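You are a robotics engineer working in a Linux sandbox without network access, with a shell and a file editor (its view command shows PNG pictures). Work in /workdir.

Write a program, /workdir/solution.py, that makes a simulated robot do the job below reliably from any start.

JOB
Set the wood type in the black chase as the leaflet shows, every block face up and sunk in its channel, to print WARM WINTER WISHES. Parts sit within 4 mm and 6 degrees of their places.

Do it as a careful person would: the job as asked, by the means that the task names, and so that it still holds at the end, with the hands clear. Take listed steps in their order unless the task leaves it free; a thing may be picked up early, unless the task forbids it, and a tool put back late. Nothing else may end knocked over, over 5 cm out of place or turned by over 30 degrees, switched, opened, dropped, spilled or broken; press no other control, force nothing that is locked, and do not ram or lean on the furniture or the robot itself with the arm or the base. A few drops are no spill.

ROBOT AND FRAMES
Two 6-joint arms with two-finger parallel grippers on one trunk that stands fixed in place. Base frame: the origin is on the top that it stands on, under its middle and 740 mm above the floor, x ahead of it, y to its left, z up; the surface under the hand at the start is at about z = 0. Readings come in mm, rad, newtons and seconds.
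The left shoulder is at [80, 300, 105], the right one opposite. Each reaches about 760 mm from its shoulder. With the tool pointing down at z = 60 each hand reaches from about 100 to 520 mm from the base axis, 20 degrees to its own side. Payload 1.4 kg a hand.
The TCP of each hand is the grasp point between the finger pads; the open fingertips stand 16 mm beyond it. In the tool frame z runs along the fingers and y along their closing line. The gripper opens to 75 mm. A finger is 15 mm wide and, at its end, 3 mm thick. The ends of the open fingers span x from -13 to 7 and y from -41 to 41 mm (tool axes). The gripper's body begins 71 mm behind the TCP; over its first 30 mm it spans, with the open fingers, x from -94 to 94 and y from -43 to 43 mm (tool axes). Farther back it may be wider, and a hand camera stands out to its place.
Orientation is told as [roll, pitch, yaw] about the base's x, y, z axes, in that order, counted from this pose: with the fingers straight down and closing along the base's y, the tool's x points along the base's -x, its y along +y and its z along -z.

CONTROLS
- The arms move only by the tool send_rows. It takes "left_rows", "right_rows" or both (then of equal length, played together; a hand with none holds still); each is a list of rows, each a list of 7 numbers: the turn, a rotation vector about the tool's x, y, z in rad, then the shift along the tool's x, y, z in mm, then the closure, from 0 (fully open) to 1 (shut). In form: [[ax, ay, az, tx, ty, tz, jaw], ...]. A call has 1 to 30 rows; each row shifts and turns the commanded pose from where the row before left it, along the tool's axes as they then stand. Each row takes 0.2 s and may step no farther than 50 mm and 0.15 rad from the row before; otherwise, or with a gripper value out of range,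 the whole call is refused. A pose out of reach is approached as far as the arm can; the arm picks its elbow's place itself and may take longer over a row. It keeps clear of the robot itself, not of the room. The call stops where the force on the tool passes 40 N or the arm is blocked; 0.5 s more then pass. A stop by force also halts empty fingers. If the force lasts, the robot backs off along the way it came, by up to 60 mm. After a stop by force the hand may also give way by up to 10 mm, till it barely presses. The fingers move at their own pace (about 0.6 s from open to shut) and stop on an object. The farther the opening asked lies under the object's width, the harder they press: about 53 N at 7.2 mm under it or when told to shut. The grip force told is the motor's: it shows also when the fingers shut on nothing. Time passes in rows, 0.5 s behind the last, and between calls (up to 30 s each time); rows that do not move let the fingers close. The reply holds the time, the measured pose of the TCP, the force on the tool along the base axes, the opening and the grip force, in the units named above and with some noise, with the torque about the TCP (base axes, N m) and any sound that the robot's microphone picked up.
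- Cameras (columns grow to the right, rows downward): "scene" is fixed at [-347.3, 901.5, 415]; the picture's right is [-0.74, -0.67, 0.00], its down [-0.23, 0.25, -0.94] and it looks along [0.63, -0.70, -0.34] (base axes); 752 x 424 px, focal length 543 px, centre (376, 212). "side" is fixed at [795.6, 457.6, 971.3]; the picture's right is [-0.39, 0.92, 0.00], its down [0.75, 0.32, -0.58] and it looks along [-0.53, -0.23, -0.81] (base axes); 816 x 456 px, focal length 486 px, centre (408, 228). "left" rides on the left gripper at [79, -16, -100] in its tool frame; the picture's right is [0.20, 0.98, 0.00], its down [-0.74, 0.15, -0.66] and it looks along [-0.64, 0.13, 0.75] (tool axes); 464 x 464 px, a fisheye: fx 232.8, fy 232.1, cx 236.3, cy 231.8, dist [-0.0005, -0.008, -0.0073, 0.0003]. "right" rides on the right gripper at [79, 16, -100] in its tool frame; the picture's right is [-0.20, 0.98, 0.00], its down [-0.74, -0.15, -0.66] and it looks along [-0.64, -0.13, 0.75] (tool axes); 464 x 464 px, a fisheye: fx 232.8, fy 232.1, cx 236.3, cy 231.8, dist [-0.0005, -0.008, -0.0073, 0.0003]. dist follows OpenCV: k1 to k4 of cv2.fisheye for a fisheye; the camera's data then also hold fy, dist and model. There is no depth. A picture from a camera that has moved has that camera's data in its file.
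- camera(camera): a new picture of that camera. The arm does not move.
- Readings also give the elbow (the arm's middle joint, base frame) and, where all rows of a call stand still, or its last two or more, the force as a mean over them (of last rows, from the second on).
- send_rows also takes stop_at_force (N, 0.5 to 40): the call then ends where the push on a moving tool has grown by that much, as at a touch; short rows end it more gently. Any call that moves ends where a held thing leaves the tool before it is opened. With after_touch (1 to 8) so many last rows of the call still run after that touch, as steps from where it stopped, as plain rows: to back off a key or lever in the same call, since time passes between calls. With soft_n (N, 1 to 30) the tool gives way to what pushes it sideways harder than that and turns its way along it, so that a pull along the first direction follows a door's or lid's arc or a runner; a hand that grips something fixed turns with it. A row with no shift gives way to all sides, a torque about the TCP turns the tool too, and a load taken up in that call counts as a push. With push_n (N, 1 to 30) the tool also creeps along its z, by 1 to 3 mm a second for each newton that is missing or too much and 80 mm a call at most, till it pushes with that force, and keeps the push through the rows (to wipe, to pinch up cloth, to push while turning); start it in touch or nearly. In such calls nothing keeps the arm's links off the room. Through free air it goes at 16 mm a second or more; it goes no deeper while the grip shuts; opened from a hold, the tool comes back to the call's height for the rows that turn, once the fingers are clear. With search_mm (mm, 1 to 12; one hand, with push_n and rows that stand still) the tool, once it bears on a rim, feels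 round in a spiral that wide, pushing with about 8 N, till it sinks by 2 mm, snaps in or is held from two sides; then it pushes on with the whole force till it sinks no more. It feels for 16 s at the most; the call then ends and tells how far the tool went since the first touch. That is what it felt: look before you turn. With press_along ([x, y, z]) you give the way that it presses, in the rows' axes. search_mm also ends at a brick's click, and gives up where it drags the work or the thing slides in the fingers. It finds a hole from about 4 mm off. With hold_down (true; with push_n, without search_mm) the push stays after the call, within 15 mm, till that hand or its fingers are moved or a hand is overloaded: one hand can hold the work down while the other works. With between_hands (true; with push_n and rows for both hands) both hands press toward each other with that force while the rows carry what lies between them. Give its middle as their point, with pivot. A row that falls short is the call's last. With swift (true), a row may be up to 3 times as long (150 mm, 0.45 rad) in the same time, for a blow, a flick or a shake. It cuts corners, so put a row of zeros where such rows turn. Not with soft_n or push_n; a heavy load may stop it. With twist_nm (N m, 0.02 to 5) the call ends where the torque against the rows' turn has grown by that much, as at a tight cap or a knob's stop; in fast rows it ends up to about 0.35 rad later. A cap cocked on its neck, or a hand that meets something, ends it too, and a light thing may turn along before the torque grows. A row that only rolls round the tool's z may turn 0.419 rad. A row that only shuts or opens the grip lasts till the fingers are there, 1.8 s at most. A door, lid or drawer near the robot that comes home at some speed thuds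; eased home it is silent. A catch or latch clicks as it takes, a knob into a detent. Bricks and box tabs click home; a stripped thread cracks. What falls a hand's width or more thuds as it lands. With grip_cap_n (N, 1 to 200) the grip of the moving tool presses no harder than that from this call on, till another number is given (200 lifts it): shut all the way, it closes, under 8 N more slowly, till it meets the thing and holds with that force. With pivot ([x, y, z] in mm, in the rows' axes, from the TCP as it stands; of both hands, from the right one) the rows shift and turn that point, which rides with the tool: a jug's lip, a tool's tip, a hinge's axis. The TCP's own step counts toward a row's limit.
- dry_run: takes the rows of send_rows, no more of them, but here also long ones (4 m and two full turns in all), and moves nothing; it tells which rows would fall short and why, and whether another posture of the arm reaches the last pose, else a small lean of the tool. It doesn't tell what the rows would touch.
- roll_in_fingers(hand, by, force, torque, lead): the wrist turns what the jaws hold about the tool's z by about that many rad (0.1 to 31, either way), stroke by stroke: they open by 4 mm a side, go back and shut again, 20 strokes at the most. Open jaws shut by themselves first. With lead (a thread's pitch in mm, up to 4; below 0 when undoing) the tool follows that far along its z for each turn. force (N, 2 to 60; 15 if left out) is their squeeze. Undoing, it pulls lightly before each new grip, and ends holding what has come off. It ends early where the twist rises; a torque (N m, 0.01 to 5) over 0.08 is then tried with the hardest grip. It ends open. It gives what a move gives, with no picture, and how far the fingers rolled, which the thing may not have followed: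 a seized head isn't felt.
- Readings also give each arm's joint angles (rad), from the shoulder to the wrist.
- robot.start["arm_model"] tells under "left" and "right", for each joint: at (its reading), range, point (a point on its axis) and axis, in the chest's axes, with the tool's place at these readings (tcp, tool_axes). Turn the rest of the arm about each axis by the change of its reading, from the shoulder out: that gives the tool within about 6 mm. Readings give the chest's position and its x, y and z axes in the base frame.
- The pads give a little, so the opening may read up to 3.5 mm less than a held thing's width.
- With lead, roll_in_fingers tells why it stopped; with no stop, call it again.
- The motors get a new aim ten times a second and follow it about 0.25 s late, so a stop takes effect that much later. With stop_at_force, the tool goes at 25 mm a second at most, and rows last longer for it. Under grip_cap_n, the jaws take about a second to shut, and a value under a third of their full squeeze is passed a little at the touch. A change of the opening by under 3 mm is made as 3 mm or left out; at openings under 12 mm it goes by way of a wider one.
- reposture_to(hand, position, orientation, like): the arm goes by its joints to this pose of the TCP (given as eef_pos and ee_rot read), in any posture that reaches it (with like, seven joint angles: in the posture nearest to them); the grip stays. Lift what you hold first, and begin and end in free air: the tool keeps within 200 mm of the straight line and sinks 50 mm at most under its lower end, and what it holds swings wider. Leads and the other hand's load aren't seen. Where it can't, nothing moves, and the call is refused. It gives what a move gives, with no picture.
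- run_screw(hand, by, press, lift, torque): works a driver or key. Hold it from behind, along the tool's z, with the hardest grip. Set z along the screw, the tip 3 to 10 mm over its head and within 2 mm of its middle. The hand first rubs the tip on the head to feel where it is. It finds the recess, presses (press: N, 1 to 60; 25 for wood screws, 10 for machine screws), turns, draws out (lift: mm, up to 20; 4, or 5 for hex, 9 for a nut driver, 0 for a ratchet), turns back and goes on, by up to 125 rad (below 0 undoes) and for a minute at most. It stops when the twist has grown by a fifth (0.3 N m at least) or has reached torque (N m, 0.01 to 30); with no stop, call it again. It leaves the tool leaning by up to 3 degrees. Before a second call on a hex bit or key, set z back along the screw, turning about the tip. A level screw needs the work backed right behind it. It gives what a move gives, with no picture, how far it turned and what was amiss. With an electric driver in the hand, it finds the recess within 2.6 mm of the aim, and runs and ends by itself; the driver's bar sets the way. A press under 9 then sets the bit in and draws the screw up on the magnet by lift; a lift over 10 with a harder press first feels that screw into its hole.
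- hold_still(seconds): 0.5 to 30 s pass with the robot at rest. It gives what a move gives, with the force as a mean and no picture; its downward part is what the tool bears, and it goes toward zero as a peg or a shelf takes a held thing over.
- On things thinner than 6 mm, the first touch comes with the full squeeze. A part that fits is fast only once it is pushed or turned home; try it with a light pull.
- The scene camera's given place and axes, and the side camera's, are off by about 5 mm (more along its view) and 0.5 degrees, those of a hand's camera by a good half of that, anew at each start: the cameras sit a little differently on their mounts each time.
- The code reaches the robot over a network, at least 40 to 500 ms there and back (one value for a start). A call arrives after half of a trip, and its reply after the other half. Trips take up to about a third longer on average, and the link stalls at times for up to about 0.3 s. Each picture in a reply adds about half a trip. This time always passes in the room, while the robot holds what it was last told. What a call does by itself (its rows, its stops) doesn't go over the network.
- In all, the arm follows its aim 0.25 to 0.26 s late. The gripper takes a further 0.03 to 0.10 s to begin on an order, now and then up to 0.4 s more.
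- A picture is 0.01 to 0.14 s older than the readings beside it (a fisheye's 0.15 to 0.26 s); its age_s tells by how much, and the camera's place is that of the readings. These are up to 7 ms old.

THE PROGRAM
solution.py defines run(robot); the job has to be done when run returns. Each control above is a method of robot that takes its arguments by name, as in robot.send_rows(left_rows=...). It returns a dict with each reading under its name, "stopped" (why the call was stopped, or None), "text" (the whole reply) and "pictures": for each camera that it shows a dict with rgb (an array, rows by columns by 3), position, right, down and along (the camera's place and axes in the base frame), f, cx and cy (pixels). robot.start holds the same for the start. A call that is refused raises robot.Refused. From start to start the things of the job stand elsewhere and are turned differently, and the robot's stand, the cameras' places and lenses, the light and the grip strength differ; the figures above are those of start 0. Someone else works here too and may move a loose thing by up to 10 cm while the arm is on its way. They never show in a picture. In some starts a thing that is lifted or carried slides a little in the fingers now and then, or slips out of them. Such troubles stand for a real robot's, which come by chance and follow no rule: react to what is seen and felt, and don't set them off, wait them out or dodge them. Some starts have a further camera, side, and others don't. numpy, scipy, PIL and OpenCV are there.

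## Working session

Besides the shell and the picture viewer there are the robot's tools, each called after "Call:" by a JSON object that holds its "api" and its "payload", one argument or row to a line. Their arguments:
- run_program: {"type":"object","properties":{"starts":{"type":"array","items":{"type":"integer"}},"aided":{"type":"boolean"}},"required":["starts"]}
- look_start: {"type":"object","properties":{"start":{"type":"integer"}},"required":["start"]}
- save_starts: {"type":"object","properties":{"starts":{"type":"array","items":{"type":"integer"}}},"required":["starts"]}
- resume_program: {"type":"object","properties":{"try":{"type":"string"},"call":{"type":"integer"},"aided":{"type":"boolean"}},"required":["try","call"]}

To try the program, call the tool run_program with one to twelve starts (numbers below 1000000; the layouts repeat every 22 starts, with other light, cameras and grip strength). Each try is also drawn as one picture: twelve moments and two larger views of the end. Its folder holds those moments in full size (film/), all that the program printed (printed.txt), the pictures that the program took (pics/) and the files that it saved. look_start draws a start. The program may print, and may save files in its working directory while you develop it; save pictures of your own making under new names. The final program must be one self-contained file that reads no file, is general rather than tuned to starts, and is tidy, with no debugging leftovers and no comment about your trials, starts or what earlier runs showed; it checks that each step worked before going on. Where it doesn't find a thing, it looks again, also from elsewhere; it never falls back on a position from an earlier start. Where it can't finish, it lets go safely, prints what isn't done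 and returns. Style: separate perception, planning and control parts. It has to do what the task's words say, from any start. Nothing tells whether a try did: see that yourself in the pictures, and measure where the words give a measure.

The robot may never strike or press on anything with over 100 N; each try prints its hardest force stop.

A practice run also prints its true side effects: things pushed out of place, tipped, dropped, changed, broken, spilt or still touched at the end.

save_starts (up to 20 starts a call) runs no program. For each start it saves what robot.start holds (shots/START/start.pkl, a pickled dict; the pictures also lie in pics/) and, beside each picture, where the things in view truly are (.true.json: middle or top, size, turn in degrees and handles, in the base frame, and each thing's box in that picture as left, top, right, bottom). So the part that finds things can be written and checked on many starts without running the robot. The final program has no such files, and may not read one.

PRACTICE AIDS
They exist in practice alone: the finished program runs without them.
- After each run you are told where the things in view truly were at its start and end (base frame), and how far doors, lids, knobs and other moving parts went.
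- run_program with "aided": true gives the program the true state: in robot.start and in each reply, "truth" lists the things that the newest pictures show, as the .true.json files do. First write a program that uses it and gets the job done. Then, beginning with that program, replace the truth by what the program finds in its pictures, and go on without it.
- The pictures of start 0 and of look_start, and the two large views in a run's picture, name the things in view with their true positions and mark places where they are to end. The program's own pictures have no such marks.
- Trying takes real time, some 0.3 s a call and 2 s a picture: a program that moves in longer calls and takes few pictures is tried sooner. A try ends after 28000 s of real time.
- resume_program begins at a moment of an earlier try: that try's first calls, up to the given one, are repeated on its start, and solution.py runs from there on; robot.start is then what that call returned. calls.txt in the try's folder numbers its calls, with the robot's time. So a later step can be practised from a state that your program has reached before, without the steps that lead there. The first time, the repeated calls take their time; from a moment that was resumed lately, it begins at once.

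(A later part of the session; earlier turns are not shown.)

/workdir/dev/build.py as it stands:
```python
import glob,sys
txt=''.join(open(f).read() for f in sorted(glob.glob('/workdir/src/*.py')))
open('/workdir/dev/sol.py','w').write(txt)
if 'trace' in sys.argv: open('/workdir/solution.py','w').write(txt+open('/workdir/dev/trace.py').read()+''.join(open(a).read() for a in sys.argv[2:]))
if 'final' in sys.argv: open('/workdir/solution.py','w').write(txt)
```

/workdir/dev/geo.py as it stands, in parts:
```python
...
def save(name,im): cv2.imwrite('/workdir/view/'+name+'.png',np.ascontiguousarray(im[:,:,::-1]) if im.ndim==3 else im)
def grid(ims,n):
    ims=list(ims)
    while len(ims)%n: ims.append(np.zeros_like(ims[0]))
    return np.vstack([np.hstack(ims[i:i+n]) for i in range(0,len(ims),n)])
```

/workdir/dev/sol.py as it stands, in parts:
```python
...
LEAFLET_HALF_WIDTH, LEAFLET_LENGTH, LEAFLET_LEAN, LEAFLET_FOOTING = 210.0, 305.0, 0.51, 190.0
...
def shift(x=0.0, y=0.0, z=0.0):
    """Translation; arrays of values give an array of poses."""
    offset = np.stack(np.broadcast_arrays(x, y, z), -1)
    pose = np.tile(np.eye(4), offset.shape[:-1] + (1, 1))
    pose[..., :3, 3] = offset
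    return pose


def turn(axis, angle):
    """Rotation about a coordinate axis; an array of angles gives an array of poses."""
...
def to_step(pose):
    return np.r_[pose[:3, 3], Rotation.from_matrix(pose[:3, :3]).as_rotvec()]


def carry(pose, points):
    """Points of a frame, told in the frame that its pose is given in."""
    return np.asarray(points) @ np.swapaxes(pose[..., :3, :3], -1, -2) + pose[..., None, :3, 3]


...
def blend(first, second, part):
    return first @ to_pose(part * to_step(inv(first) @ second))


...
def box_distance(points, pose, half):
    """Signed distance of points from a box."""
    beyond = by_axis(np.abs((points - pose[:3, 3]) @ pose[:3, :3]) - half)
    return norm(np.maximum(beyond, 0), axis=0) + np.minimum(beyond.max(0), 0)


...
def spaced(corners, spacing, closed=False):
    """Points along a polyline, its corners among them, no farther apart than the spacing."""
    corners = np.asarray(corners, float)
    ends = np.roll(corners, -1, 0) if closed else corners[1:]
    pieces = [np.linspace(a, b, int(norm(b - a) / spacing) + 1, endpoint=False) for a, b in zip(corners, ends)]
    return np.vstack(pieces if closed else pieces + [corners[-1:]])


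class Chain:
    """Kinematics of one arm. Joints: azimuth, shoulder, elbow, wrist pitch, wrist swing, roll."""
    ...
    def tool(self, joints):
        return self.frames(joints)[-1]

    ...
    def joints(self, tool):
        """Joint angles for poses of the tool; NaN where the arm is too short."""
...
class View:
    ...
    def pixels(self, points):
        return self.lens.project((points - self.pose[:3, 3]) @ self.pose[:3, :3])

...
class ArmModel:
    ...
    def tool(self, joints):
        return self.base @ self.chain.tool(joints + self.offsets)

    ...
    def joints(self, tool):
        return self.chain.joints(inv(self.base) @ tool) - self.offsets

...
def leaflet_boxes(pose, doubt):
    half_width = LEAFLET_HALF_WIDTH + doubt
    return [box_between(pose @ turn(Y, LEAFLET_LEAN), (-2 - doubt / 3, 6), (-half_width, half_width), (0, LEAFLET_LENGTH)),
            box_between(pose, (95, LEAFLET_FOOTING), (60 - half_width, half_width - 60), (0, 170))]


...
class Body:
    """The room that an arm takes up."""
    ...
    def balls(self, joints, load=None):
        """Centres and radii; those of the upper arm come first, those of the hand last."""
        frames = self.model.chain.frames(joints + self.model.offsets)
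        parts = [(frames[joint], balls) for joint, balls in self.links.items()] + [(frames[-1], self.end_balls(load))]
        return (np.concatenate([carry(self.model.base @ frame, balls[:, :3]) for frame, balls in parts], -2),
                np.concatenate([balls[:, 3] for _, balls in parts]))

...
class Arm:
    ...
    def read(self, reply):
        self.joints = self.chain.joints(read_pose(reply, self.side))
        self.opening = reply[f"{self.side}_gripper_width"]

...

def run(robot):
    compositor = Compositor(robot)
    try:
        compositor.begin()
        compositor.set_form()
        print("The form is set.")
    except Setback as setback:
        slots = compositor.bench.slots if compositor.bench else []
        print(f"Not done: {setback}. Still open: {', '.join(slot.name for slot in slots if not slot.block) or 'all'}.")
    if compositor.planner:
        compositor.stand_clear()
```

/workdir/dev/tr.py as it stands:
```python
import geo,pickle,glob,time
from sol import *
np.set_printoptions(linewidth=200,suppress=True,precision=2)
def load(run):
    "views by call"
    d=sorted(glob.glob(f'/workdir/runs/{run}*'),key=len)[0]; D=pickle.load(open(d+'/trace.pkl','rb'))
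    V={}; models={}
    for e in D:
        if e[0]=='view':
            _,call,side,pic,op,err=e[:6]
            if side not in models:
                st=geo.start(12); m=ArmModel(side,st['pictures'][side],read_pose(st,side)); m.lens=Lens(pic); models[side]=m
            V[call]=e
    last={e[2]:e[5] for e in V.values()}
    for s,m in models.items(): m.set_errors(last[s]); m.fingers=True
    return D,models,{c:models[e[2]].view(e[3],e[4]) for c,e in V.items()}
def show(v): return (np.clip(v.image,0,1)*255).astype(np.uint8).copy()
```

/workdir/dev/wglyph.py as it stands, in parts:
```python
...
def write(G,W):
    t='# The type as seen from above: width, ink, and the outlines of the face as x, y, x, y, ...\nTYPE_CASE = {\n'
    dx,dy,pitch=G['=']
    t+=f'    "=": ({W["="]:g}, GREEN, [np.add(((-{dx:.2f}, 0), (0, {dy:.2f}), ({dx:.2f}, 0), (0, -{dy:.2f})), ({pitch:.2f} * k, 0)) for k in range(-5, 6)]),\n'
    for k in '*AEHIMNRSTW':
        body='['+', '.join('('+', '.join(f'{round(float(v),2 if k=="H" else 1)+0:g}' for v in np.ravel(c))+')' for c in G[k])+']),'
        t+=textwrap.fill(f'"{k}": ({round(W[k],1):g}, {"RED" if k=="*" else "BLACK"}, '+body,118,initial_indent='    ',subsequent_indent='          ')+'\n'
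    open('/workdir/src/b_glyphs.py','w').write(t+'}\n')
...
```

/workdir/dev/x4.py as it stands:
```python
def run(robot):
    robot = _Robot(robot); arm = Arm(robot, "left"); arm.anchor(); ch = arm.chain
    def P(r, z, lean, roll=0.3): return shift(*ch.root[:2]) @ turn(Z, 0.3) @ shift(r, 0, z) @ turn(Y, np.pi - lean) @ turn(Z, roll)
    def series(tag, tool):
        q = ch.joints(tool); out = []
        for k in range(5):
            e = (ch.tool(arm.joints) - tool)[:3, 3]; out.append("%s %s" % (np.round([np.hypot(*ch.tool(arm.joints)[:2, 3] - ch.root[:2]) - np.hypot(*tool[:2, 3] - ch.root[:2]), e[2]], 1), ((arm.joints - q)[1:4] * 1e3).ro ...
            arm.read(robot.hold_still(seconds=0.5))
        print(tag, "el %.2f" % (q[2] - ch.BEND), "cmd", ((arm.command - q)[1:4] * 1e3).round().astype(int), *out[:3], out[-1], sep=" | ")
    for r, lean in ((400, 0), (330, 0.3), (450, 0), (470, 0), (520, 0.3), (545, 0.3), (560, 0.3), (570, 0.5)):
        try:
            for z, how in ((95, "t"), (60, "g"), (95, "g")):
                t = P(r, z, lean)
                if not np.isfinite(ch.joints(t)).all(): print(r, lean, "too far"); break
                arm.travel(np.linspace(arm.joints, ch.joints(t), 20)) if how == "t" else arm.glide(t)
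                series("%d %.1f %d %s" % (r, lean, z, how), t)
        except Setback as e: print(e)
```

```bash
cd /workdir/dev; sed -i 's/roll=0.3)/roll=1.6)/; s/for r, lean in .*/for r, lean in ((470, 0), (490, 0), (530, 0.3), (550, 0.3), (560, 0.3), (590, 0.5), (610, 0.6)):/; s/((95, "t"), (60, "g"), (95, "g"))/((80, "t"), (55, "g"), (80, "g"))/' x4.py; python3 build.py trace x4.py; python3 - <<'EOF'
from tr import *
ch=Chain(1)
for r,lean in ((470, 0), (480,0),(490, 0), (530, 0.3), (550, 0.3), (560, 0.3), (590, 0.5), (610, 0.6)): print(r,ch.joints(shift(*ch.root[:2]) @ shift(r, 0, 80) @ turn(Y, np.pi - lean) @ turn(Z, 1.6))[2]-ch.BEND)
D,M,V=load('017_start28')
for e in D:
    if e[0]=='move' and 586<=e[1]<=595: print(e[1],e[3],e[4],(e[5]-e[3])*1e3,e[6])
EOF
```

```text
470 0.5101309499293061
480 0.34569997710590783
490 nan
530 0.6998390490161867
550 0.452218290264665
560 0.24964860032830236
590 0.6160212710738708
610 0.6772131320012853
586 [ 0.52  1.03  0.64  1.28 -0.26 -1.84] [ 0.52  1.06  0.62  1.3  -0.26 -1.84] [ 3.4  13.42 -8.88  7.07 -5.77 -8.99] [ 1.  1. -1.  1. -1. -1.]
589 [ 0.53  1.08  0.55  1.33 -0.26 -1.83] [ 0.52  1.1   0.52  1.28 -0.26 -1.83] [ 2.66 11.79 -8.25  6.84 -5.18  6.1 ] [ 1.  1. -1.  1. -1.  1.]
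592 [ 0.53  1.05  0.71  1.19 -0.26 -1.83] [ 0.53  1.06  0.67  1.21 -0.26 -1.83] [  2.28 -18.33   9.74  -9.25   5.52   5.91] [ 1. -1.  1. -1.  1.  1.]
593 [ 0.53  1.04  0.73  1.18 -0.26 -1.83] [ 0.53  1.05  0.72  1.2  -0.27 -1.83] [  3.48 -18.29   9.77  -9.31   6.51  -9.06] [ 1. -1.  1. -1.  1. -1.]
594 [ 0.53  1.04  0.73  1.18 -0.25 -1.83] [ 0.53  1.04  0.71  1.19 -0.26 -1.83] [  3.48 -18.31   9.75  -9.27   6.52  -9.6 ] [ 1. -1.  1. -1.  1. -1.]
595 [ 0.53  1.06  0.6   1.29 -0.26 -1.83] [ 0.53  1.07  0.57  1.31 -0.26 -1.84] [ 6.44 10.54 -7.15  9.27 17.52 -6.95] [ 1.  1. -1.  1.  1. -1.]
```

Call:
{"api": "run_program", "payload": {
  "starts": [47],
  "aided": true
}}

```text
start 47: the program ran to its end; ended at 181 s after 130 calls; force stops 0; side effects: pen tall rack was pushed out of place; pen teal barrel is still touched; picture: runs/020_start47/film.png
truly, at the start (base frame, mm): diamond border block middle [408.0, 126.0, 12.0], turned -4.0 degrees; diamond border block middle [520.0, -508.0, 12.0], turned 105.0 degrees; star block middle [67.0, -443.0, 12.0], turned 20.0 degrees; letter w block middle [272.0, -385.0, 12.0], turned 116.0 degrees; letter a block middle [164.0, -376.0, 12.0], turned 120.0 degrees; letter r block middle [157.0, -120.0, 12.0], turned -126.0 degrees; letter m block middle [219.0, 67.0, 12.0], turned 127.0 degrees; star block middle [332.0, -517.0, 12.0], turned -122.0 degrees; letter w block middle [186.0, 145.0, 12.0], turned 5.0 degrees; letter i block middle [351.0, -361.0, 12.0], turned 115.0 degrees; letter n block middle [143.0, -267.0, 12.0], turned 163.0 degrees; letter t block middle [303.0, -450.0, 12.0], turned -125.0 degrees; letter e block middle [195.0, 219.0, 12.0], turned -81.0 degrees; letter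 r block middle [223.0, -15.0, 12.0], turned -70.0 degrees; letter w block middle [461.0, 29.0, 12.0], turned -175.0 degrees; letter i block middle [85.0, -70.0, 12.0], turned 170.0 degrees
truly, at the end (base frame, mm): diamond border block middle [408.0, 126.0, 12.0], turned -4.0 degrees; diamond border block middle [520.0, -508.0, 12.0], turned 105.0 degrees; star block middle [67.0, -443.0, 12.0], turned 20.0 degrees; letter w block middle [272.0, -385.0, 12.0], turned 116.0 degrees; letter a block middle [164.0, -376.0, 12.0], turned 120.0 degrees; letter r block middle [157.0, -120.0, 12.0], turned -126.0 degrees; letter m block middle [219.0, 67.0, 12.0], turned 127.0 degrees; star block middle [332.0, -517.0, 12.0], turned -122.0 degrees; letter w block middle [186.0, 145.0, 12.0], turned 5.0 degrees; letter i block middle [351.0, -361.0, 12.0], turned 115.0 degrees; letter n block middle [143.0, -267.0, 12.0], turned 163.0 degrees; letter t block middle [303.0, -450.0, 12.0], turned -125.0 degrees; letter e block middle [195.0, 219.0, 12.0], turned -81.0 degrees; letter r block middle [223.0, -15.0, 12.0], turned -70.0 degrees; letter w block middle [461.0, 29.0, 12.0], turned -175.0 degrees; letter i block middle [85.0, -70.0, 12.0], turned 170.0 degrees

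470 0.0 80 g | el 0.51 | cmd | [ 28 -15  17] | [14.7 -4.5] [  4  12 -72] | [14.7 -4.4] [  4  11 -71] | [14.8 -4.4] [  5  10 -71] | [15.  -4.4] [  3  13 -74]
490 0 too far
530 0.3 80 t | el 0.70 | cmd | [ 6 -2  4] | [-14.6   4. ] [ -9 -13  79] | [-13.8   4.3] [-11 -10  73] | [-12.9   4.8] [-10 -13  72] | [-9.7  5.4] [ -9 -13  57]
530 0.3 55 g | el 0.81 | cmd | [29 -2  4] | [-1.2 30.5] [-31 -60  70] | [-0.8 30.6] [-32 -58  67] | [-0.7 30.7] [-33 -57  66] | [-0.6 30.5] [-33 -57  65]
530 0.3 80 g | el 0.70 | cmd | [ 30 -16  17] | [-4.   4.9] [  0 -23  39] | [-3.9  4.9] [  0 -24  39] | [-3.9  4.9] [  0 -24  39] | [-3.8  4.9] [  1 -25  40]
550 0.3 80 t | el 0.45 | cmd | [ 31   4 -15] | [-7.2  3.9] [-13   3  31] | [-7.2  3.9] [-13   3  31] | [-7.1  4. ] [-12   1  32] | [-7.  4.] [-15   7  27]
550 0.3 55 g | el 0.60 | cmd | [ 8  2 -7] | [-5.8 29.8] [-41 -39  67] | [-5.7 29.8] [-41 -39  67] | [-5.7 29.8] [-41 -39  67] | [-5.6 29.8] [-44 -34  62]
550 0.3 80 g | el 0.45 | cmd | [ 37   3 -29] | [-5.8  3.4] [-10   1  26] | [-5.7  3.5] [-11   3  24] | [-5.7  3.5] [-11   3  24] | [-5.5  3.6] [-9 -1 27]
560 0.3 80 t | el 0.25 | cmd | [ 41   2 -37] | [2.  0.4] [ 17 -32  12] | [4.  8.5] [  0 -26   1] | [3.9 8.4] [  2 -30   3] | [3.7 8.3] [ -3 -22  -1]
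560 0.3 55 g | el 0.46 | cmd | [10  2 -9] | [-3.4 27.1] [-40 -28  44] | [-1.7 30.7] [-47 -24  34] | [-1.7 30.7] [-47 -24  34] | [-1.7 30.7] [-48 -23  34]
560 0.3 80 g | el 0.25 | cmd | [ 43   3 -39] | [10.5 27.3] [-33 -22 -30] | [2.7 7.4] [-13   2 -12] | [2.8 7.4] [-12  -1 -10] | [2.9 7.5] [-10  -5  -8]
590 0.5 80 t | el 0.62 | cmd | [ 36  21 -39] | [6.2 6.4] [  9 -32   1] | [13.  22.9] [-13 -32 -32] | [12.8 22.9] [-14 -30 -33] | [12.7 22.8] [-15 -28 -34]
590 0.5 55 g | el 0.72 | cmd | [ 52  34 -38] | [14.  47.4] [-60 -23 -38] | [14.2 47.4] [-59 -25 -37] | [14.2 47.5] [-59 -25 -37] | [14.4 47.5] [-58 -25 -38]
590 0.5 80 g | el 0.62 | cmd | [ 54  14 -38] | [13.3 22. ] [-23  -7 -58] | [13.3 22. ] [-23  -7 -58] | [13.3 22.1] [-23  -7 -57] | [13.4 22.1] [-22  -8 -57]
610 0.6 80 t | el 0.68 | cmd | [ 55  37 -42] | [-3.  23.8] [-40 -13  32] | [-2.7 23.9] [-38 -17  34] | [-2.5 24.1] [-39 -15  30] | [-2.2 23.9] [-40 -12  26]
610 0.6 55 g | el 0.77 | cmd | [ 66  41 -54] | [ 8.1 52.5] [-73 -22  -9] | [ 8.4 52.7] [-74 -20 -12] | [ 8.7 52.8] [-74 -19 -15] | [ 9.1 53.3] [-73 -21 -16]
610 0.6 80 g | el 0.68 | cmd | [ 66  18 -47] | [14.7 30.6] [-32  -5 -68] | [14.7 30.6] [-32  -5 -68] | [14.7 30.6] [-32  -6 -68] | [14.7 30.6] [-32  -6 -68]
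```

```bash
cd /workdir/dev; sed -i 's/Arm(robot, "left")/Arm(robot, "right")/; s/turn(Z, 0.3) @ shift(r/turn(Z, -0.6) @ shift(r/; s/for r, lean in .*/for r, lean in ((470, 0), (530, 0.3), (550, 0.3), (560, 0.3), (605, 0.5)):/; s/roll=1.6/roll=-1.6/; s/, \*out\[:3\], out\[-1\]/, *out[:3]/' x4.py; python3 build.py trace x4.py
```

```text
(no output)
```

Call:
{"api": "run_program", "payload": {
  "starts": [47],
  "aided": true
}}

```text
start 47: the program ran to its end; ended at 147 s after 106 calls; force stops 0; side effects: none; picture: runs/021_start47/film.png
truly, at the start (base frame, mm): diamond border block middle [408.0, 126.0, 12.0], turned -4.0 degrees; diamond border block middle [520.0, -508.0, 12.0], turned 105.0 degrees; star block middle [67.0, -443.0, 12.0], turned 20.0 degrees; letter w block middle [272.0, -385.0, 12.0], turned 116.0 degrees; letter a block middle [164.0, -376.0, 12.0], turned 120.0 degrees; letter r block middle [157.0, -120.0, 12.0], turned -126.0 degrees; letter m block middle [219.0, 67.0, 12.0], turned 127.0 degrees; star block middle [332.0, -517.0, 12.0], turned -122.0 degrees; letter w block middle [186.0, 145.0, 12.0], turned 5.0 degrees; letter i block middle [351.0, -361.0, 12.0], turned 115.0 degrees; letter n block middle [143.0, -267.0, 12.0], turned 163.0 degrees; letter t block middle [303.0, -450.0, 12.0], turned -125.0 degrees; letter e block middle [195.0, 219.0, 12.0], turned -81.0 degrees; letter r block middle [223.0, -15.0, 12.0], turned -70.0 degrees; letter w block middle [461.0, 29.0, 12.0], turned -175.0 degrees; letter i block middle [85.0, -70.0, 12.0], turned 170.0 degrees
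truly, at the end (base frame, mm): diamond border block middle [408.0, 126.0, 12.0], turned -4.0 degrees; diamond border block middle [520.0, -508.0, 12.0], turned 105.0 degrees; star block middle [67.0, -443.0, 12.0], turned 20.0 degrees; letter w block middle [272.0, -385.0, 12.0], turned 116.0 degrees; letter a block middle [164.0, -376.0, 12.0], turned 120.0 degrees; letter r block middle [157.0, -120.0, 12.0], turned -126.0 degrees; letter m block middle [219.0, 67.0, 12.0], turned 127.0 degrees; star block middle [332.0, -517.0, 12.0], turned -122.0 degrees; letter w block middle [186.0, 145.0, 12.0], turned 5.0 degrees; letter i block middle [351.0, -361.0, 12.0], turned 115.0 degrees; letter n block middle [143.0, -267.0, 12.0], turned 163.0 degrees; letter t block middle [303.0, -450.0, 12.0], turned -125.0 degrees; letter e block middle [195.0, 219.0, 12.0], turned -81.0 degrees; letter r block middle [223.0, -15.0, 12.0], turned -70.0 degrees; letter w block middle [461.0, 29.0, 12.0], turned -175.0 degrees; letter i block middle [85.0, -70.0, 12.0], turned 170.0 degrees
470 0.0 80 t | el 0.51 | cmd | [13 -8  9] | [0.7 0.5] [ 3 -7  2] | [0.7 0.5] [ 3 -8  3] | [0.7 0.4] [ 3 -7  2]
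470 0.0 55 g | el 0.65 | cmd | [-14  13 -10] | [-2.  -4.2] [ 0 18 -8] | [-2.1 -4.2] [-1 19 -9] | [-2.2 -4.1] [-1 19 -8]
470 0.0 80 g | el 0.51 | cmd | [11 -4  8] | [-2.4 -2. ] [-14  33 -15] | [-2.3 -2. ] [-13  31 -14] | [-2.2 -1.9] [-12  29 -13]
530 0.3 80 t | el 0.70 | cmd | [-13  -6  -3] | [0.7 0.5] [  7 -15  10] | [0.7 0.5] [  6 -14  10] | [0.7 0.6] [  6 -15  10]
530 0.3 55 g | el 0.81 | cmd | [-15   3  -9] | [ 0.8 -0.1] [ 4 -7  3] | [ 0.7 -0.1] [ 4 -6  2] | [ 0.7 -0.1] [ 4 -6  2]
530 0.3 80 g | el 0.70 | cmd | [-19 -17  11] | [0.6 4.4] [-5 -7  5] | [0.7 4.6] [-4 -9  6] | [0.7 4.8] [ -4 -10   7]
550 0.3 80 t | el 0.45 | cmd | [ 17 -14   9] | [-0.2  0.3] [-11  21 -15] | [-0.2  0.4] [-11  21 -15] | [-0.1  0.4] [-10  19 -14]
550 0.3 55 g | el 0.60 | cmd | [-15   5  -9] | [ 0.9 -0.7] [  9 -15   7] | [ 0.9 -0.7] [  9 -14   7] | [ 0.9 -0.7] [  9 -14   7]
550 0.3 80 g | el 0.45 | cmd | [ 22 -20  14] | [ 0.9 -1.6] [ 11 -15   6] | [ 1.  -1.8] [ 15 -22  12] | [ 1.  -1.8] [ 15 -22  12]
560 0.3 80 t | el 0.25 | cmd | [ 18 -17  12] | [0.5 0.8] [ 14 -31  18] | [0.6 0.8] [ 16 -34  19] | [0.6 0.8] [ 16 -35  20]
560 0.3 55 g | el 0.46 | cmd | [-17   9 -12] | [-1.2 -1. ] [-11  25 -14] | [-1.1 -0.8] [-11  23 -12] | [-1.  -0.7] [ -9  20 -11]
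560 0.3 80 g | el 0.25 | cmd | [ 15 -12   9] | [-0.5 -0.9] [ -9  22 -13] | [-0.4 -0.9] [ -7  18 -11] | [-0.4 -0.9] [ -7  18 -11]
605 0.5 80 t | el 0.40 | cmd | [-12   5 -11] | [-1.  -3.4] [4 2 3] | [-0.9 -3.3] [5 0 4] | [-1.  -3.1] [4 1 4]
605 0.5 55 g | el 0.54 | cmd | [-12   4 -12] | [-0.2 -3. ] [ 11 -13  11] | [-0.2 -2.9] [ 11 -13  11] | [-0.2 -2.9] [ 11 -13  11]
605 0.5 80 g | el 0.40 | cmd | [ 17 -14   8] | [ 0.5 -0.7] [ 5 -7  3] | [ 0.5 -0.7] [ 1  2 -4] | [ 0.5 -0.6] [ 1  1 -3]
```

```bash
cd /workdir/dev; grep -h "leaflet" /workdir/runs/017_start28/log.txt /workdir/runs/018_start50/log.txt | cut -c1-100; grep -h "calib" /workdir/runs/017_start28/log.txt | tail -1 | cut -c1-70; cat > v9.py <<'EOF'
from tr import *
import re
D,M,V=load('017_start28'); m=M['left']; L=open('/workdir/runs/017_start28/log.txt').read()
def pose(s): v=np.array(s.replace('|','').split(),float); return shift(*v[:3])@turn(Z,np.radians(v[5]))
ch=pose(re.findall(r'calib \((.*?)\)',L)[-1]); lf=ch@pose(re.findall(r'leaflet \((.*?)\)',L)[-1])
B=Body(m)
for e in D:
    if e[0]=='move' and 586<=e[1]<=595:
        c,r=B.balls(e[4]); d=np.array([box_distance(c,*b)-r for b in leaflet_boxes(lf,0)]); k=np.unravel_index(d.argmin(),d.shape); print(e[1],d.min().round(1),k,carry(inv(m.tool(e[4])),c[k[1]][None]).round(),c[k[1]].round())
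ims=[]
for k in (587,600):
    v=V[k]; im=show(v)
    for p in v.pixels(carry(lf@turn(Y,LEAFLET_LEAN),spaced([(0,-210,0),(0,210,0),(0,210,305)],8))): cv2.circle(im,tuple(np.int32(p)),1,(255,0,0),-1)
    ims.append(im)
geo.save('a',geo.grid(ims,2))
EOF
python3 v9.py
```

```text
  20   38.7 leaflet (177.6 -69.8 -15.7 | 0.0 0.0 -0.4)
  20   34.4 leaflet (177.6 -71.1 -15.7 | 0.0 0.0 -1.1)
  86  195.2 calib (328.9 219.7 15.7 | 0.0 0.0 1.1) [array([   6,    6,
586 107.0 (np.int64(0), np.int64(25)) [[  87.  -17. -109.]] [622. 493. 180.]
589 112.8 (np.int64(0), np.int64(25)) [[  87.  -17. -109.]] [629. 499. 191.]
592 111.1 (np.int64(0), np.int64(32)) [[ -4.  46. -52.]] [536. 491.  84.]
593 107.8 (np.int64(0), np.int64(32)) [[ -4.  46. -52.]] [530. 488.  76.]
594 110.3 (np.int64(0), np.int64(32)) [[ -4.  46. -52.]] [532. 490.  83.]
595 112.3 (np.int64(0), np.int64(25)) [[  87.  -17. -109.]] [624. 499. 185.]
```

```bash
cd /workdir/dev; python3 - <<'EOF'
from tr import *
D,M,V=load('017_start28')
C={e[1]:e[5].tolist() for e in D if e[0]=='move' and 586<=e[1]<=595}
open('x5.py','w').write('''

def run(robot):
    C = %r
    ch = Chain(1); prev = ch.tool(np.array(C[586]))
    def rep(tag, r):
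        q = np.array(r["left_joint angles"]); print(tag, r["time_s"], r["left_eef_pos"], np.round(r["left_ee_rot"], 3), q, r["left_force"])
    for k in (589, 592, 593):
        t = ch.tool(np.array(C[k])); n = 4 if k < 593 else 1
        P = [blend(prev, t, a) for a in np.linspace(0, 1, n + 1)]; prev = t
        r = robot.send_rows(left_rows=[[*np.roll(to_step(inv(a) @ b), 3).tolist(), 0.0] for a, b in zip(P, P[1:])] + [[0.0] * 7])
        print(k, t[:3, 3], np.array(C[k]).round(3).tolist(), r["text"].split("time_s")[0][:200]); rep(k, r)
        for _ in range(4): rep("  ", robot.hold_still(seconds=0.5))
'''%C)
EOF
python3 build.py trace x5.py; sed -n 584,596p /workdir/runs/017_start28/calls.txt | tr '\n' ';'
```

```text
584 1068.2 s dry_run;585 1075.0 s send_rows;586 1077.5 s send_rows;587 1077.8 s camera;588 1079.3 s dry_run;589 1081.5 s send_rows;590 1082.9 s send_rows;591 1083.3 s dry_run;592 1085.1 s send_rows;593 1086.3 s send_rows;594 1087.5 s send_rows;595 1089.4 s send_rows;596 1090.4 s reposture_to;
```

Call:
{"api": "resume_program", "payload": {
  "try": "017_start28",
  "call": 587,
  "aided": true
}}

```text
start 28: the program ran to its end; ended at 1099 s after 15 calls; force stops 0; side effects: none; picture: runs/022_start28/film.png
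truly, at the start (base frame, mm): diamond border block middle [418.0, 514.0, 12.0], turned -78.0 degrees; diamond border block middle [413.0, -182.0, 12.0], turned 113.0 degrees; star block middle [166.0, -86.0, 12.0], turned 134.0 degrees; letter w block middle [232.0, -156.0, 12.0], turned 115.0 degrees; letter a block middle [105.0, 23.0, 12.0], turned 174.0 degrees; letter r block middle [152.0, 295.0, 12.0], turned 120.0 degrees; letter m block middle [57.0, 517.0, 12.0], turned 142.0 degrees; star block middle [324.0, -177.0, 12.0], turned 23.0 degrees; letter w block middle [217.0, 474.0, 12.0], turned -15.0 degrees; letter i block middle [392.0, -27.0, 12.0], turned -51.0 degrees; letter n block middle [117.0, 114.0, 12.0], turned -38.0 degrees; letter t block middle [246.0, 51.0, 12.0], turned 117.0 degrees; letter e block middle [307.0, 461.0, 12.0], turned -14.0 degrees; letter r block middle [305.0, 521.0, 12.0], turned -103.0 degrees; letter w block middle [275.0, 374.0, 12.0], turned -178.0 degrees; letter i block middle [331.0, 589.0, 12.0], turned 118.0 degrees
truly, at the end (base frame, mm): diamond border block middle [437.0, 219.0, 15.0], turned 90.0 degrees; diamond border block middle [233.0, 220.0, 15.0], turned 90.0 degrees; star block middle [390.0, 135.0, 15.0], turned 90.0 degrees; letter w block middle [280.0, 158.0, 15.0], turned -90.0 degrees; letter a block middle [391.0, 205.0, 15.0], turned -90.0 degrees; letter r block middle [335.0, 296.0, 15.0], turned -90.0 degrees; letter m block middle [390.0, 273.0, 15.0], turned -90.0 degrees; star block middle [390.0, 305.0, 15.0], turned -90.0 degrees; letter w block middle [390.0, 168.0, 15.0], turned -90.0 degrees; letter i block middle [280.0, 188.0, 15.0], turned -90.0 degrees; letter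 n block middle [335.0, 206.0, 15.0], turned -90.0 degrees; letter t block middle [336.0, 241.0, 15.0], turned -90.0 degrees; letter e block middle [335.0, 268.0, 15.0], turned -90.0 degrees; letter r block middle [391.0, 238.0, 15.0], turned -90.0 degrees; letter w block middle [335.0, 151.0, 15.0], turned -90.0 degrees; letter i block middle [335.0, 181.0, 15.0], turned 90.0 degrees
589 [579.26 507.13  53.65] [0.531, 1.091, 0.541, 1.333, -0.264, -1.826] 
589 1080.0 [597.1, 513.9, 64.9] [-0.2   0.31  2.29] [-0.53  1.1   0.    0.49  1.28  1.31  1.83] [-12.1, -8.4, -2.9]
   1081.3 [596.3, 513.5, 62.6] [-0.2   0.31  2.29] [-0.53  1.1   0.    0.5   1.28  1.31  1.83] [-10.0, -7.3, -3.5]
   1082.6 [596.3, 513.6, 62.7] [-0.2   0.31  2.29] [-0.53  1.1   0.    0.5   1.28  1.31  1.83] [-10.7, -7.2, -2.8]
   1084.0 [596.4, 513.7, 62.8] [-0.2   0.31  2.29] [-0.53  1.1   0.    0.5   1.28  1.31  1.83] [-8.7, -6.9, -2.9]
   1085.3 [596.4, 513.8, 62.8] [-0.2   0.31  2.29] [-0.53  1.1   0.    0.5   1.28  1.31  1.83] [-9.9, -5.9, -3.3]
592 [580.28 509.46  37.58] [0.531, 1.031, 0.724, 1.182, -0.253, -1.826] 
592 1087.2 [582.5, 506.4, 30.8] [-0.12  0.29  2.31] [-0.53  1.06  0.    0.69  1.2   1.31  1.83] [10.8, 6.9, 1.3]
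   1088.5 [580.8, 505.4, 28.7] [-0.11  0.29  2.32] [-0.53  1.06  0.    0.7   1.2   1.31  1.83] [10.5, 6.2, 1.9]
   1089.8 [580.7, 505.4, 28.6] [-0.11  0.29  2.32] [-0.53  1.06  0.    0.7   1.2   1.31  1.83] [8.8, 4.8, 1.0]
   1091.2 [580.6, 505.4, 28.6] [-0.11  0.29  2.32] [-0.53  1.06  0.    0.7   1.2   1.31  1.83] [9.2, 6.1, 0.6]
   1092.5 [580.6, 505.5, 28.6] [-0.11  0.29  2.32] [-0.53  1.06  0.    0.7   1.2   1.31  1.83] [10.0, 5.9, 1.5]
593 [578.12 510.44  34.16] [0.533, 1.026, 0.744, 1.175, -0.25, -1.842] 
593 1093.7 [579.0, 505.4, 24.7] [-0.1   0.29  2.33] [-0.53  1.06  0.    0.72  1.19  1.31  1.84] [8.0, 4.2, 0.6]
   1095.0 [578.9, 505.5, 24.7] [-0.1   0.29  2.33] [-0.53  1.06  0.    0.72  1.19  1.31  1.84] [7.1, 4.7, 0.3]
   1096.4 [578.9, 505.5, 24.7] [-0.1   0.29  2.33] [-0.53  1.06  0.    0.72  1.19  1.31  1.84] [8.3, 3.7, 0.9]
   1097.7 [578.8, 505.6, 24.7] [-0.1   0.29  2.33] [-0.53  1.05  0.    0.72  1.19  1.31  1.84] [6.9, 3.9, 0.5]
   1099.0 [578.8, 505.6, 24.8] [-0.1   0.29  2.33] [-0.53  1.05  0.    0.72  1.19  1.31  1.84] [7.6, 3.8, 1.0]
```

```bash
cd /workdir; ls; wc -l src/*.py; ls dev | head -100; ls -d */ | head -50
```

```text
dev
pics
runs
shots
solution.py
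src
start0
view
    18 src/a_head.py
    23 src/b_facts.py
    36 src/b_glyphs.py
    33 src/b_glyphs_tail.py
   134 src/c_geometry.py
   204 src/d_fit.py
   114 src/e_edges.py
   100 src/f_calib.py
   284 src/g_search.py
   247 src/h_bench.py
   403 src/i_plan.py
   188 src/j_control.py
   450 src/k_job.py
  2234 total
blockfit.py
build.py
chase_xy.pkl
chasefit.py
dry_sets.pkl
ed.py
explib.py
f1.py
f2.py
finger.pkl
fit12.pkl
g1.py
g2.py
g3.py
geo.py
glyph0.pkl
glyphs0.py
h1.py
h2.py
h3.py
h4.py
h5.py
h6.py
h7.py
i1.py
ins.py
j1.py
k1.py
k2.py
k3.py
kin.py
last_solution.py
lg.sh
m1.py
n1.py
n2.py
n3.py
n4.py
o1.txt
o2.txt
obs12.pkl
obs12b.pkl
p1.py
plot.py
q1.py
q2.py
q3.py
q4.py
q5.py
r1.py
r2.py
r3.py
r4.py
r5.py
r6.py
s1.py
s2.py
s3.py
s4.py
s5.py
s6.py
s7.py
s8.py
s9.py
sight009.pkl
sol.py
t1.py
t2.py
t3.py
t4.py
t5.py
t6.py
t7.py
t8.py
t9.py
tr.py
trace.py
u1.py
u2.py
u3.py
u4.py
v1.py
v2.py
v3.py
v4.py
v5.py
v6.py
v7.py
v8.py
v9.py
views12.pkl
wglyph.py
x1.py
x2.py
x3.py
x4.py
x5.py
dev/
pics/
runs/
shots/
src/
start0/
view/
```

```bash
cd /workdir/src; cat a_head.py b_facts.py c_geometry.py; cat b_glyphs_tail.py 2>/dev/null | head -80
```

```text
"""Set WARM WINTER WISHES in wood type, with two soft-jointed arms and their hand cameras.

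The parts, in order: the job's facts, geometry, perception, planning, control, the job itself.
Lengths are in mm, angles in rad; poses are 4 x 4 matrices in the base frame unless told otherwise.
"""
import re
from collections import Counter
from contextlib import suppress
from dataclasses import dataclass, field, replace
from itertools import product

import cv2
import numpy as np
from numpy.linalg import inv, norm
from scipy.spatial import cKDTree
from scipy.spatial.distance import cdist
from scipy.spatial.transform import Rotation

# ======================================================================================
# The job's facts
# ======================================================================================

TYPE_HEIGHT, RELIEF = 23.0, 2.5  # of a block, and of the face that stands on its body
LINE_DEPTH, BORDER_DEPTH, CHANNEL_PLAY = 34.0, 17.0, 1.5
DIAMOND_PITCH = 17.0

# The chase's frame: origin in the middle of its top, the red mark toward -x.
CHASE_TOP, CHANNEL_DEPTH = 15.7, 12.0
CHASE_OUTSIDE, CHASE_INSIDE = (126.75, 111.6), (111.75, 96.6)  # half sizes
RAILS = ((17.75, 37.75), (73.25, 93.25))  # x from and to, on either side of the middle
RED_MARK = (-124.4, -114.0, 35.5)  # x from and to, half its length

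# The leaflet's steps. Each fills channels: x, half length, and the type from -y to +y, so that it reads in mirror.
STEPS = (((102.5, 96.6, "="), (-102.5, 96.6, "=")),
         ((55.5, 96.6, "*WARM*"),),
         ((0.0, 91.1, "WINTER"),),
         ((-55.5, 84.8, "WISHES"),))

TABLE_GREY, SHADED_WOOD, PALE_WOOD = (0.45, 0.46, 0.47), (0.36, 0.28, 0.17), (0.86, 0.77, 0.62)
BLACK, RED, GREEN = (0.29, 0.27, 0.26), (0.7, 0.3, 0.3), (0.28, 0.45, 0.33)


# ======================================================================================
# Geometry
# ======================================================================================

X, Y, Z = 0, 1, 2


def shift(x=0.0, y=0.0, z=0.0):
    """Translation; arrays of values give an array of poses."""
    offset = np.stack(np.broadcast_arrays(x, y, z), -1)
    pose = np.tile(np.eye(4), offset.shape[:-1] + (1, 1))
    pose[..., :3, 3] = offset
    return pose


def turn(axis, angle):
    """Rotation about a coordinate axis; an array of angles gives an array of poses."""
    pose = np.tile(np.eye(4), np.shape(angle) + (1, 1))
    i, j = (axis + 1) % 3, (axis + 2) % 3
    pose[..., i, i] = pose[..., j, j] = np.cos(angle)
    pose[..., j, i] = np.sin(angle)
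    pose[..., i, j] = -np.sin(angle)
    return pose


def to_pose(step):
    """The pose of a step, which is a shift followed by a rotation vector."""
    pose = shift(*step[:3])
    pose[:3, :3] = Rotation.from_rotvec(step[3:]).as_matrix()
    return pose


def to_step(pose):
    return np.r_[pose[:3, 3], Rotation.from_matrix(pose[:3, :3]).as_rotvec()]


def carry(pose, points):
    """Points of a frame, told in the frame that its pose is given in."""
    return np.asarray(points) @ np.swapaxes(pose[..., :3, :3], -1, -2) + pose[..., None, :3, 3]


def adjoint(pose):
    """Matrix that tells a small step of a frame as a step of the frame it is given in."""
    rotation = pose[:3, :3]
    return np.block([[rotation, np.cross(pose[:3, 3], rotation.T).T], [np.zeros((3, 3)), rotation]])


def heading(pose, axis=X):
    return np.arctan2(pose[..., 1, axis], pose[..., 0, axis])


def levelled(pose, height):
    """The upright pose at this height with the same place and heading."""
    return shift(pose[0, 3], pose[1, 3], height) @ turn(Z, heading(pose))


def blend(first, second, part):
    return first @ to_pose(part * to_step(inv(first) @ second))


def by_axis(vectors):
    return np.ascontiguousarray(np.moveaxis(vectors, -1, 0))


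def box_distance(points, pose, half):
    """Signed distance of points from a box."""
    beyond = by_axis(np.abs((points - pose[:3, 3]) @ pose[:3, :3]) - half)
    return norm(np.maximum(beyond, 0), axis=0) + np.minimum(beyond.max(0), 0)


def box_crossing(origins, directions, low, high):
    """Ray parameters at which rays enter and leave boxes that lie along the axes."""
    directions = np.where(np.abs(directions) < 1e-9, 1e-9, directions)
    a, b = by_axis((low - origins) / directions), by_axis((high - origins) / directions)
    return np.minimum(a, b).max(0), np.maximum(a, b).min(0)


def spaced(corners, spacing, closed=False):
    """Points along a polyline, its corners among them, no farther apart than the spacing."""
    corners = np.asarray(corners, float)
    ends = np.roll(corners, -1, 0) if closed else corners[1:]
    pieces = [np.linspace(a, b, int(norm(b - a) / spacing) + 1, endpoint=False) for a, b in zip(corners, ends)]
    return np.vstack(pieces if closed else pieces + [corners[-1:]])


class Chain:
    """Kinematics of one arm. Joints: azimuth, shoulder, elbow, wrist pitch, wrist swing, roll."""

    UPPER, FORE, BEND, WRIST = 264.0, 252.2, 0.2402, 74.1
    SHOULDER_OUT = 20.0
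    TOOL = shift(44.0, 0.0, 166.1)
    LOW = np.array([-2.58, -1.536, 0.035, -1.536, -1.536, -2.059])
    HIGH = np.array([2.58, 2.059, 3.054, 1.536, 1.536, 2.059])
    AXES = ((Z, 1), (Y, 1), (Y, 1), (Y, 1), (X, -1), (Z, 1))

    def __init__(self, side):
        self.side = side
        self.root = np.array([60.0, 300.0 * side, 105.0])
        self.links = [shift(*self.root), shift(self.SHOULDER_OUT), shift(z=self.UPPER),
                      shift(-self.FORE * np.sin(self.BEND), 0, self.FORE * np.cos(self.BEND)),
                      shift(z=self.WRIST), np.eye(4)]

    def frames(self, joints):
        """The frame behind each joint, then the tool's."""
        frames = [np.eye(4)]
        for link, (axis, sign), angle in zip(self.links, self.AXES, np.moveaxis(joints, -1, 0)):
            frames.append(frames[-1] @ link @ turn(axis, sign * angle))
        return frames[1:] + [frames[-1] @ self.TOOL]

    def tool(self, joints):
        return self.frames(joints)[-1]

    def twists(self, joints):
        """Per joint (columns), the step of the base frame that a turn of it gives the tool."""
        axes = [(frame[:3, 3], sign * frame[:3, axis]) for frame, (axis, sign) in zip(self.frames(joints), self.AXES)]
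        return np.array([np.r_[np.cross(point, axis), axis] for point, axis in axes]).T

    def joints(self, tool):
        """Joint angles for poses of the tool; NaN where the arm is too short."""
        wrist = (tool @ inv(self.TOOL))[..., :3, 3] - self.root
        azimuth = np.arctan2(wrist[..., 1], wrist[..., 0])
        local = turn(Z, -azimuth) @ tool
        swing = np.arcsin(np.clip(local[..., 1, 2], -1, 1))
        pitch = np.arctan2(local[..., 0, 2], local[..., 2, 2]) % (2 * np.pi)
        roll = heading(turn(X, swing) @ turn(Y, -pitch) @ local)
        out = np.hypot(wrist[..., 0], wrist[..., 1]) - self.SHOULDER_OUT - self.WRIST * np.sin(pitch)
        up = wrist[..., 2] - self.WRIST * np.cos(pitch)
        cosine = (out ** 2 + up ** 2 - self.UPPER ** 2 - self.FORE ** 2) / (2 * self.UPPER * self.FORE)
        elbow = np.where(np.abs(cosine) <= 1, np.arccos(np.clip(cosine, -1, 1)), np.nan)
        shoulder = np.arctan2(out, up) - np.arctan2(self.FORE * np.sin(elbow), self.UPPER + self.FORE * np.cos(elbow))
        elbow = elbow + self.BEND
        return np.stack([azimuth, shoulder, elbow, pitch - shoulder - elbow, swing, roll], -1)

EITHER_WAY_UP = "=*I"
NEARLY_EITHER_WAY_UP = "HNS"

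# A leaflet's frame: origin in the middle of its foot, facing -x.
LEAFLET_HALF_WIDTH, LEAFLET_LENGTH, LEAFLET_LEAN, LEAFLET_FOOTING = 210.0, 305.0, 0.51, 190.0

# The bench in the chase's frame: the stretch that belongs to this job, and what stands at the next workplace.
WORKPLACE = ((-345.0, 345.0), (-570.0, 520.0))
NEXT_LEAFLET = (52.0, 698.0)
NEXT_THINGS = (((110, 275), (458, 570), 32), ((120, 265), (472, 556), 115), ((90, 220), (620, 830), 50))  # x, y, height

# The robot's trunk in the base frame: the feet of the mast and of the arms as boxes, the posts on them as balls.
FEET = (((-41, 41), (-41, 41), (0, 50)), ((26, 94), (199, 401), (0, 61)), ((26, 94), (-401, -199), (0, 61)))
POSTS = [(-0.18 * z, 0, z, 28) for z in range(40, 400, 25)] + [(60, y, z, 48) for y in (300, -300) for z in (50, 81, 105)]

OTHER = {"left": "right", "right": "left"}

# The hand, in the tool's frame. A finger's points: x, distance out from its pad, z.
FINGER_BACK = ((8.0, 1.9, 12), (7.9, 4.9, -4), (8.1, 6.6, -14), (8.1, 19.1, -44))
FINGER_HEEL = ((-6.45, -0.7, 9), (-14.7, -0.7, 0), (-41.6, 1.1, -30))
FINGER_REST = ((7.5, 0, 16), (7.5, 1.5, 16), (-1, 0, 16), (-1, 1.5, 16), (8, 0, -20), (8, 25, -54), (8, 25, -66),
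               (8, 0, -66), (-70, 1, -62), (-70, 25, -62))
FULL_OPENING = 75.0
PINCH = np.array([1.0, 0.0, 11.0])  # the middle of the pads' hold on a block

# Balls that fill the left arm, as x, y, z, radius: upper arm, forearm, wrist (each in its joint's frame), hand, finger.
LINK_BALLS = {1: [(0, 0, z, 42) for z in (0, 53, 106, 159, 212, 264)],
              2: [(-60, 0, z, 42) for z in (40, 90, 140, 190)] + [(-60, 0, 245, 47)],
              4: [(0, 0, -35, 38), (0, 0, 0, 36), (0, 0, 40, 36), (-52, 0, 0, 38), (-80, 0, 0, 40)]}
HAND_BALLS = ([(x, y, -82, 21) for x in (-76, -44, -12) for y in (-27, 0, 27)]
              + [(87, -17, -109, 22), (52, -10, -118, 16), (15, -4, -127, 18)])
FINGER_BALLS = [(3, 0, 11, 5), (-2, 1, -6, 10), (-4, 5, -27, 13), (-24, 2, -26, 10), (-4, 12, -52, 17), (-32, 8, -50, 16),
                (-58, 5, -55, 13), (-82, 3, -59, 11)]
```

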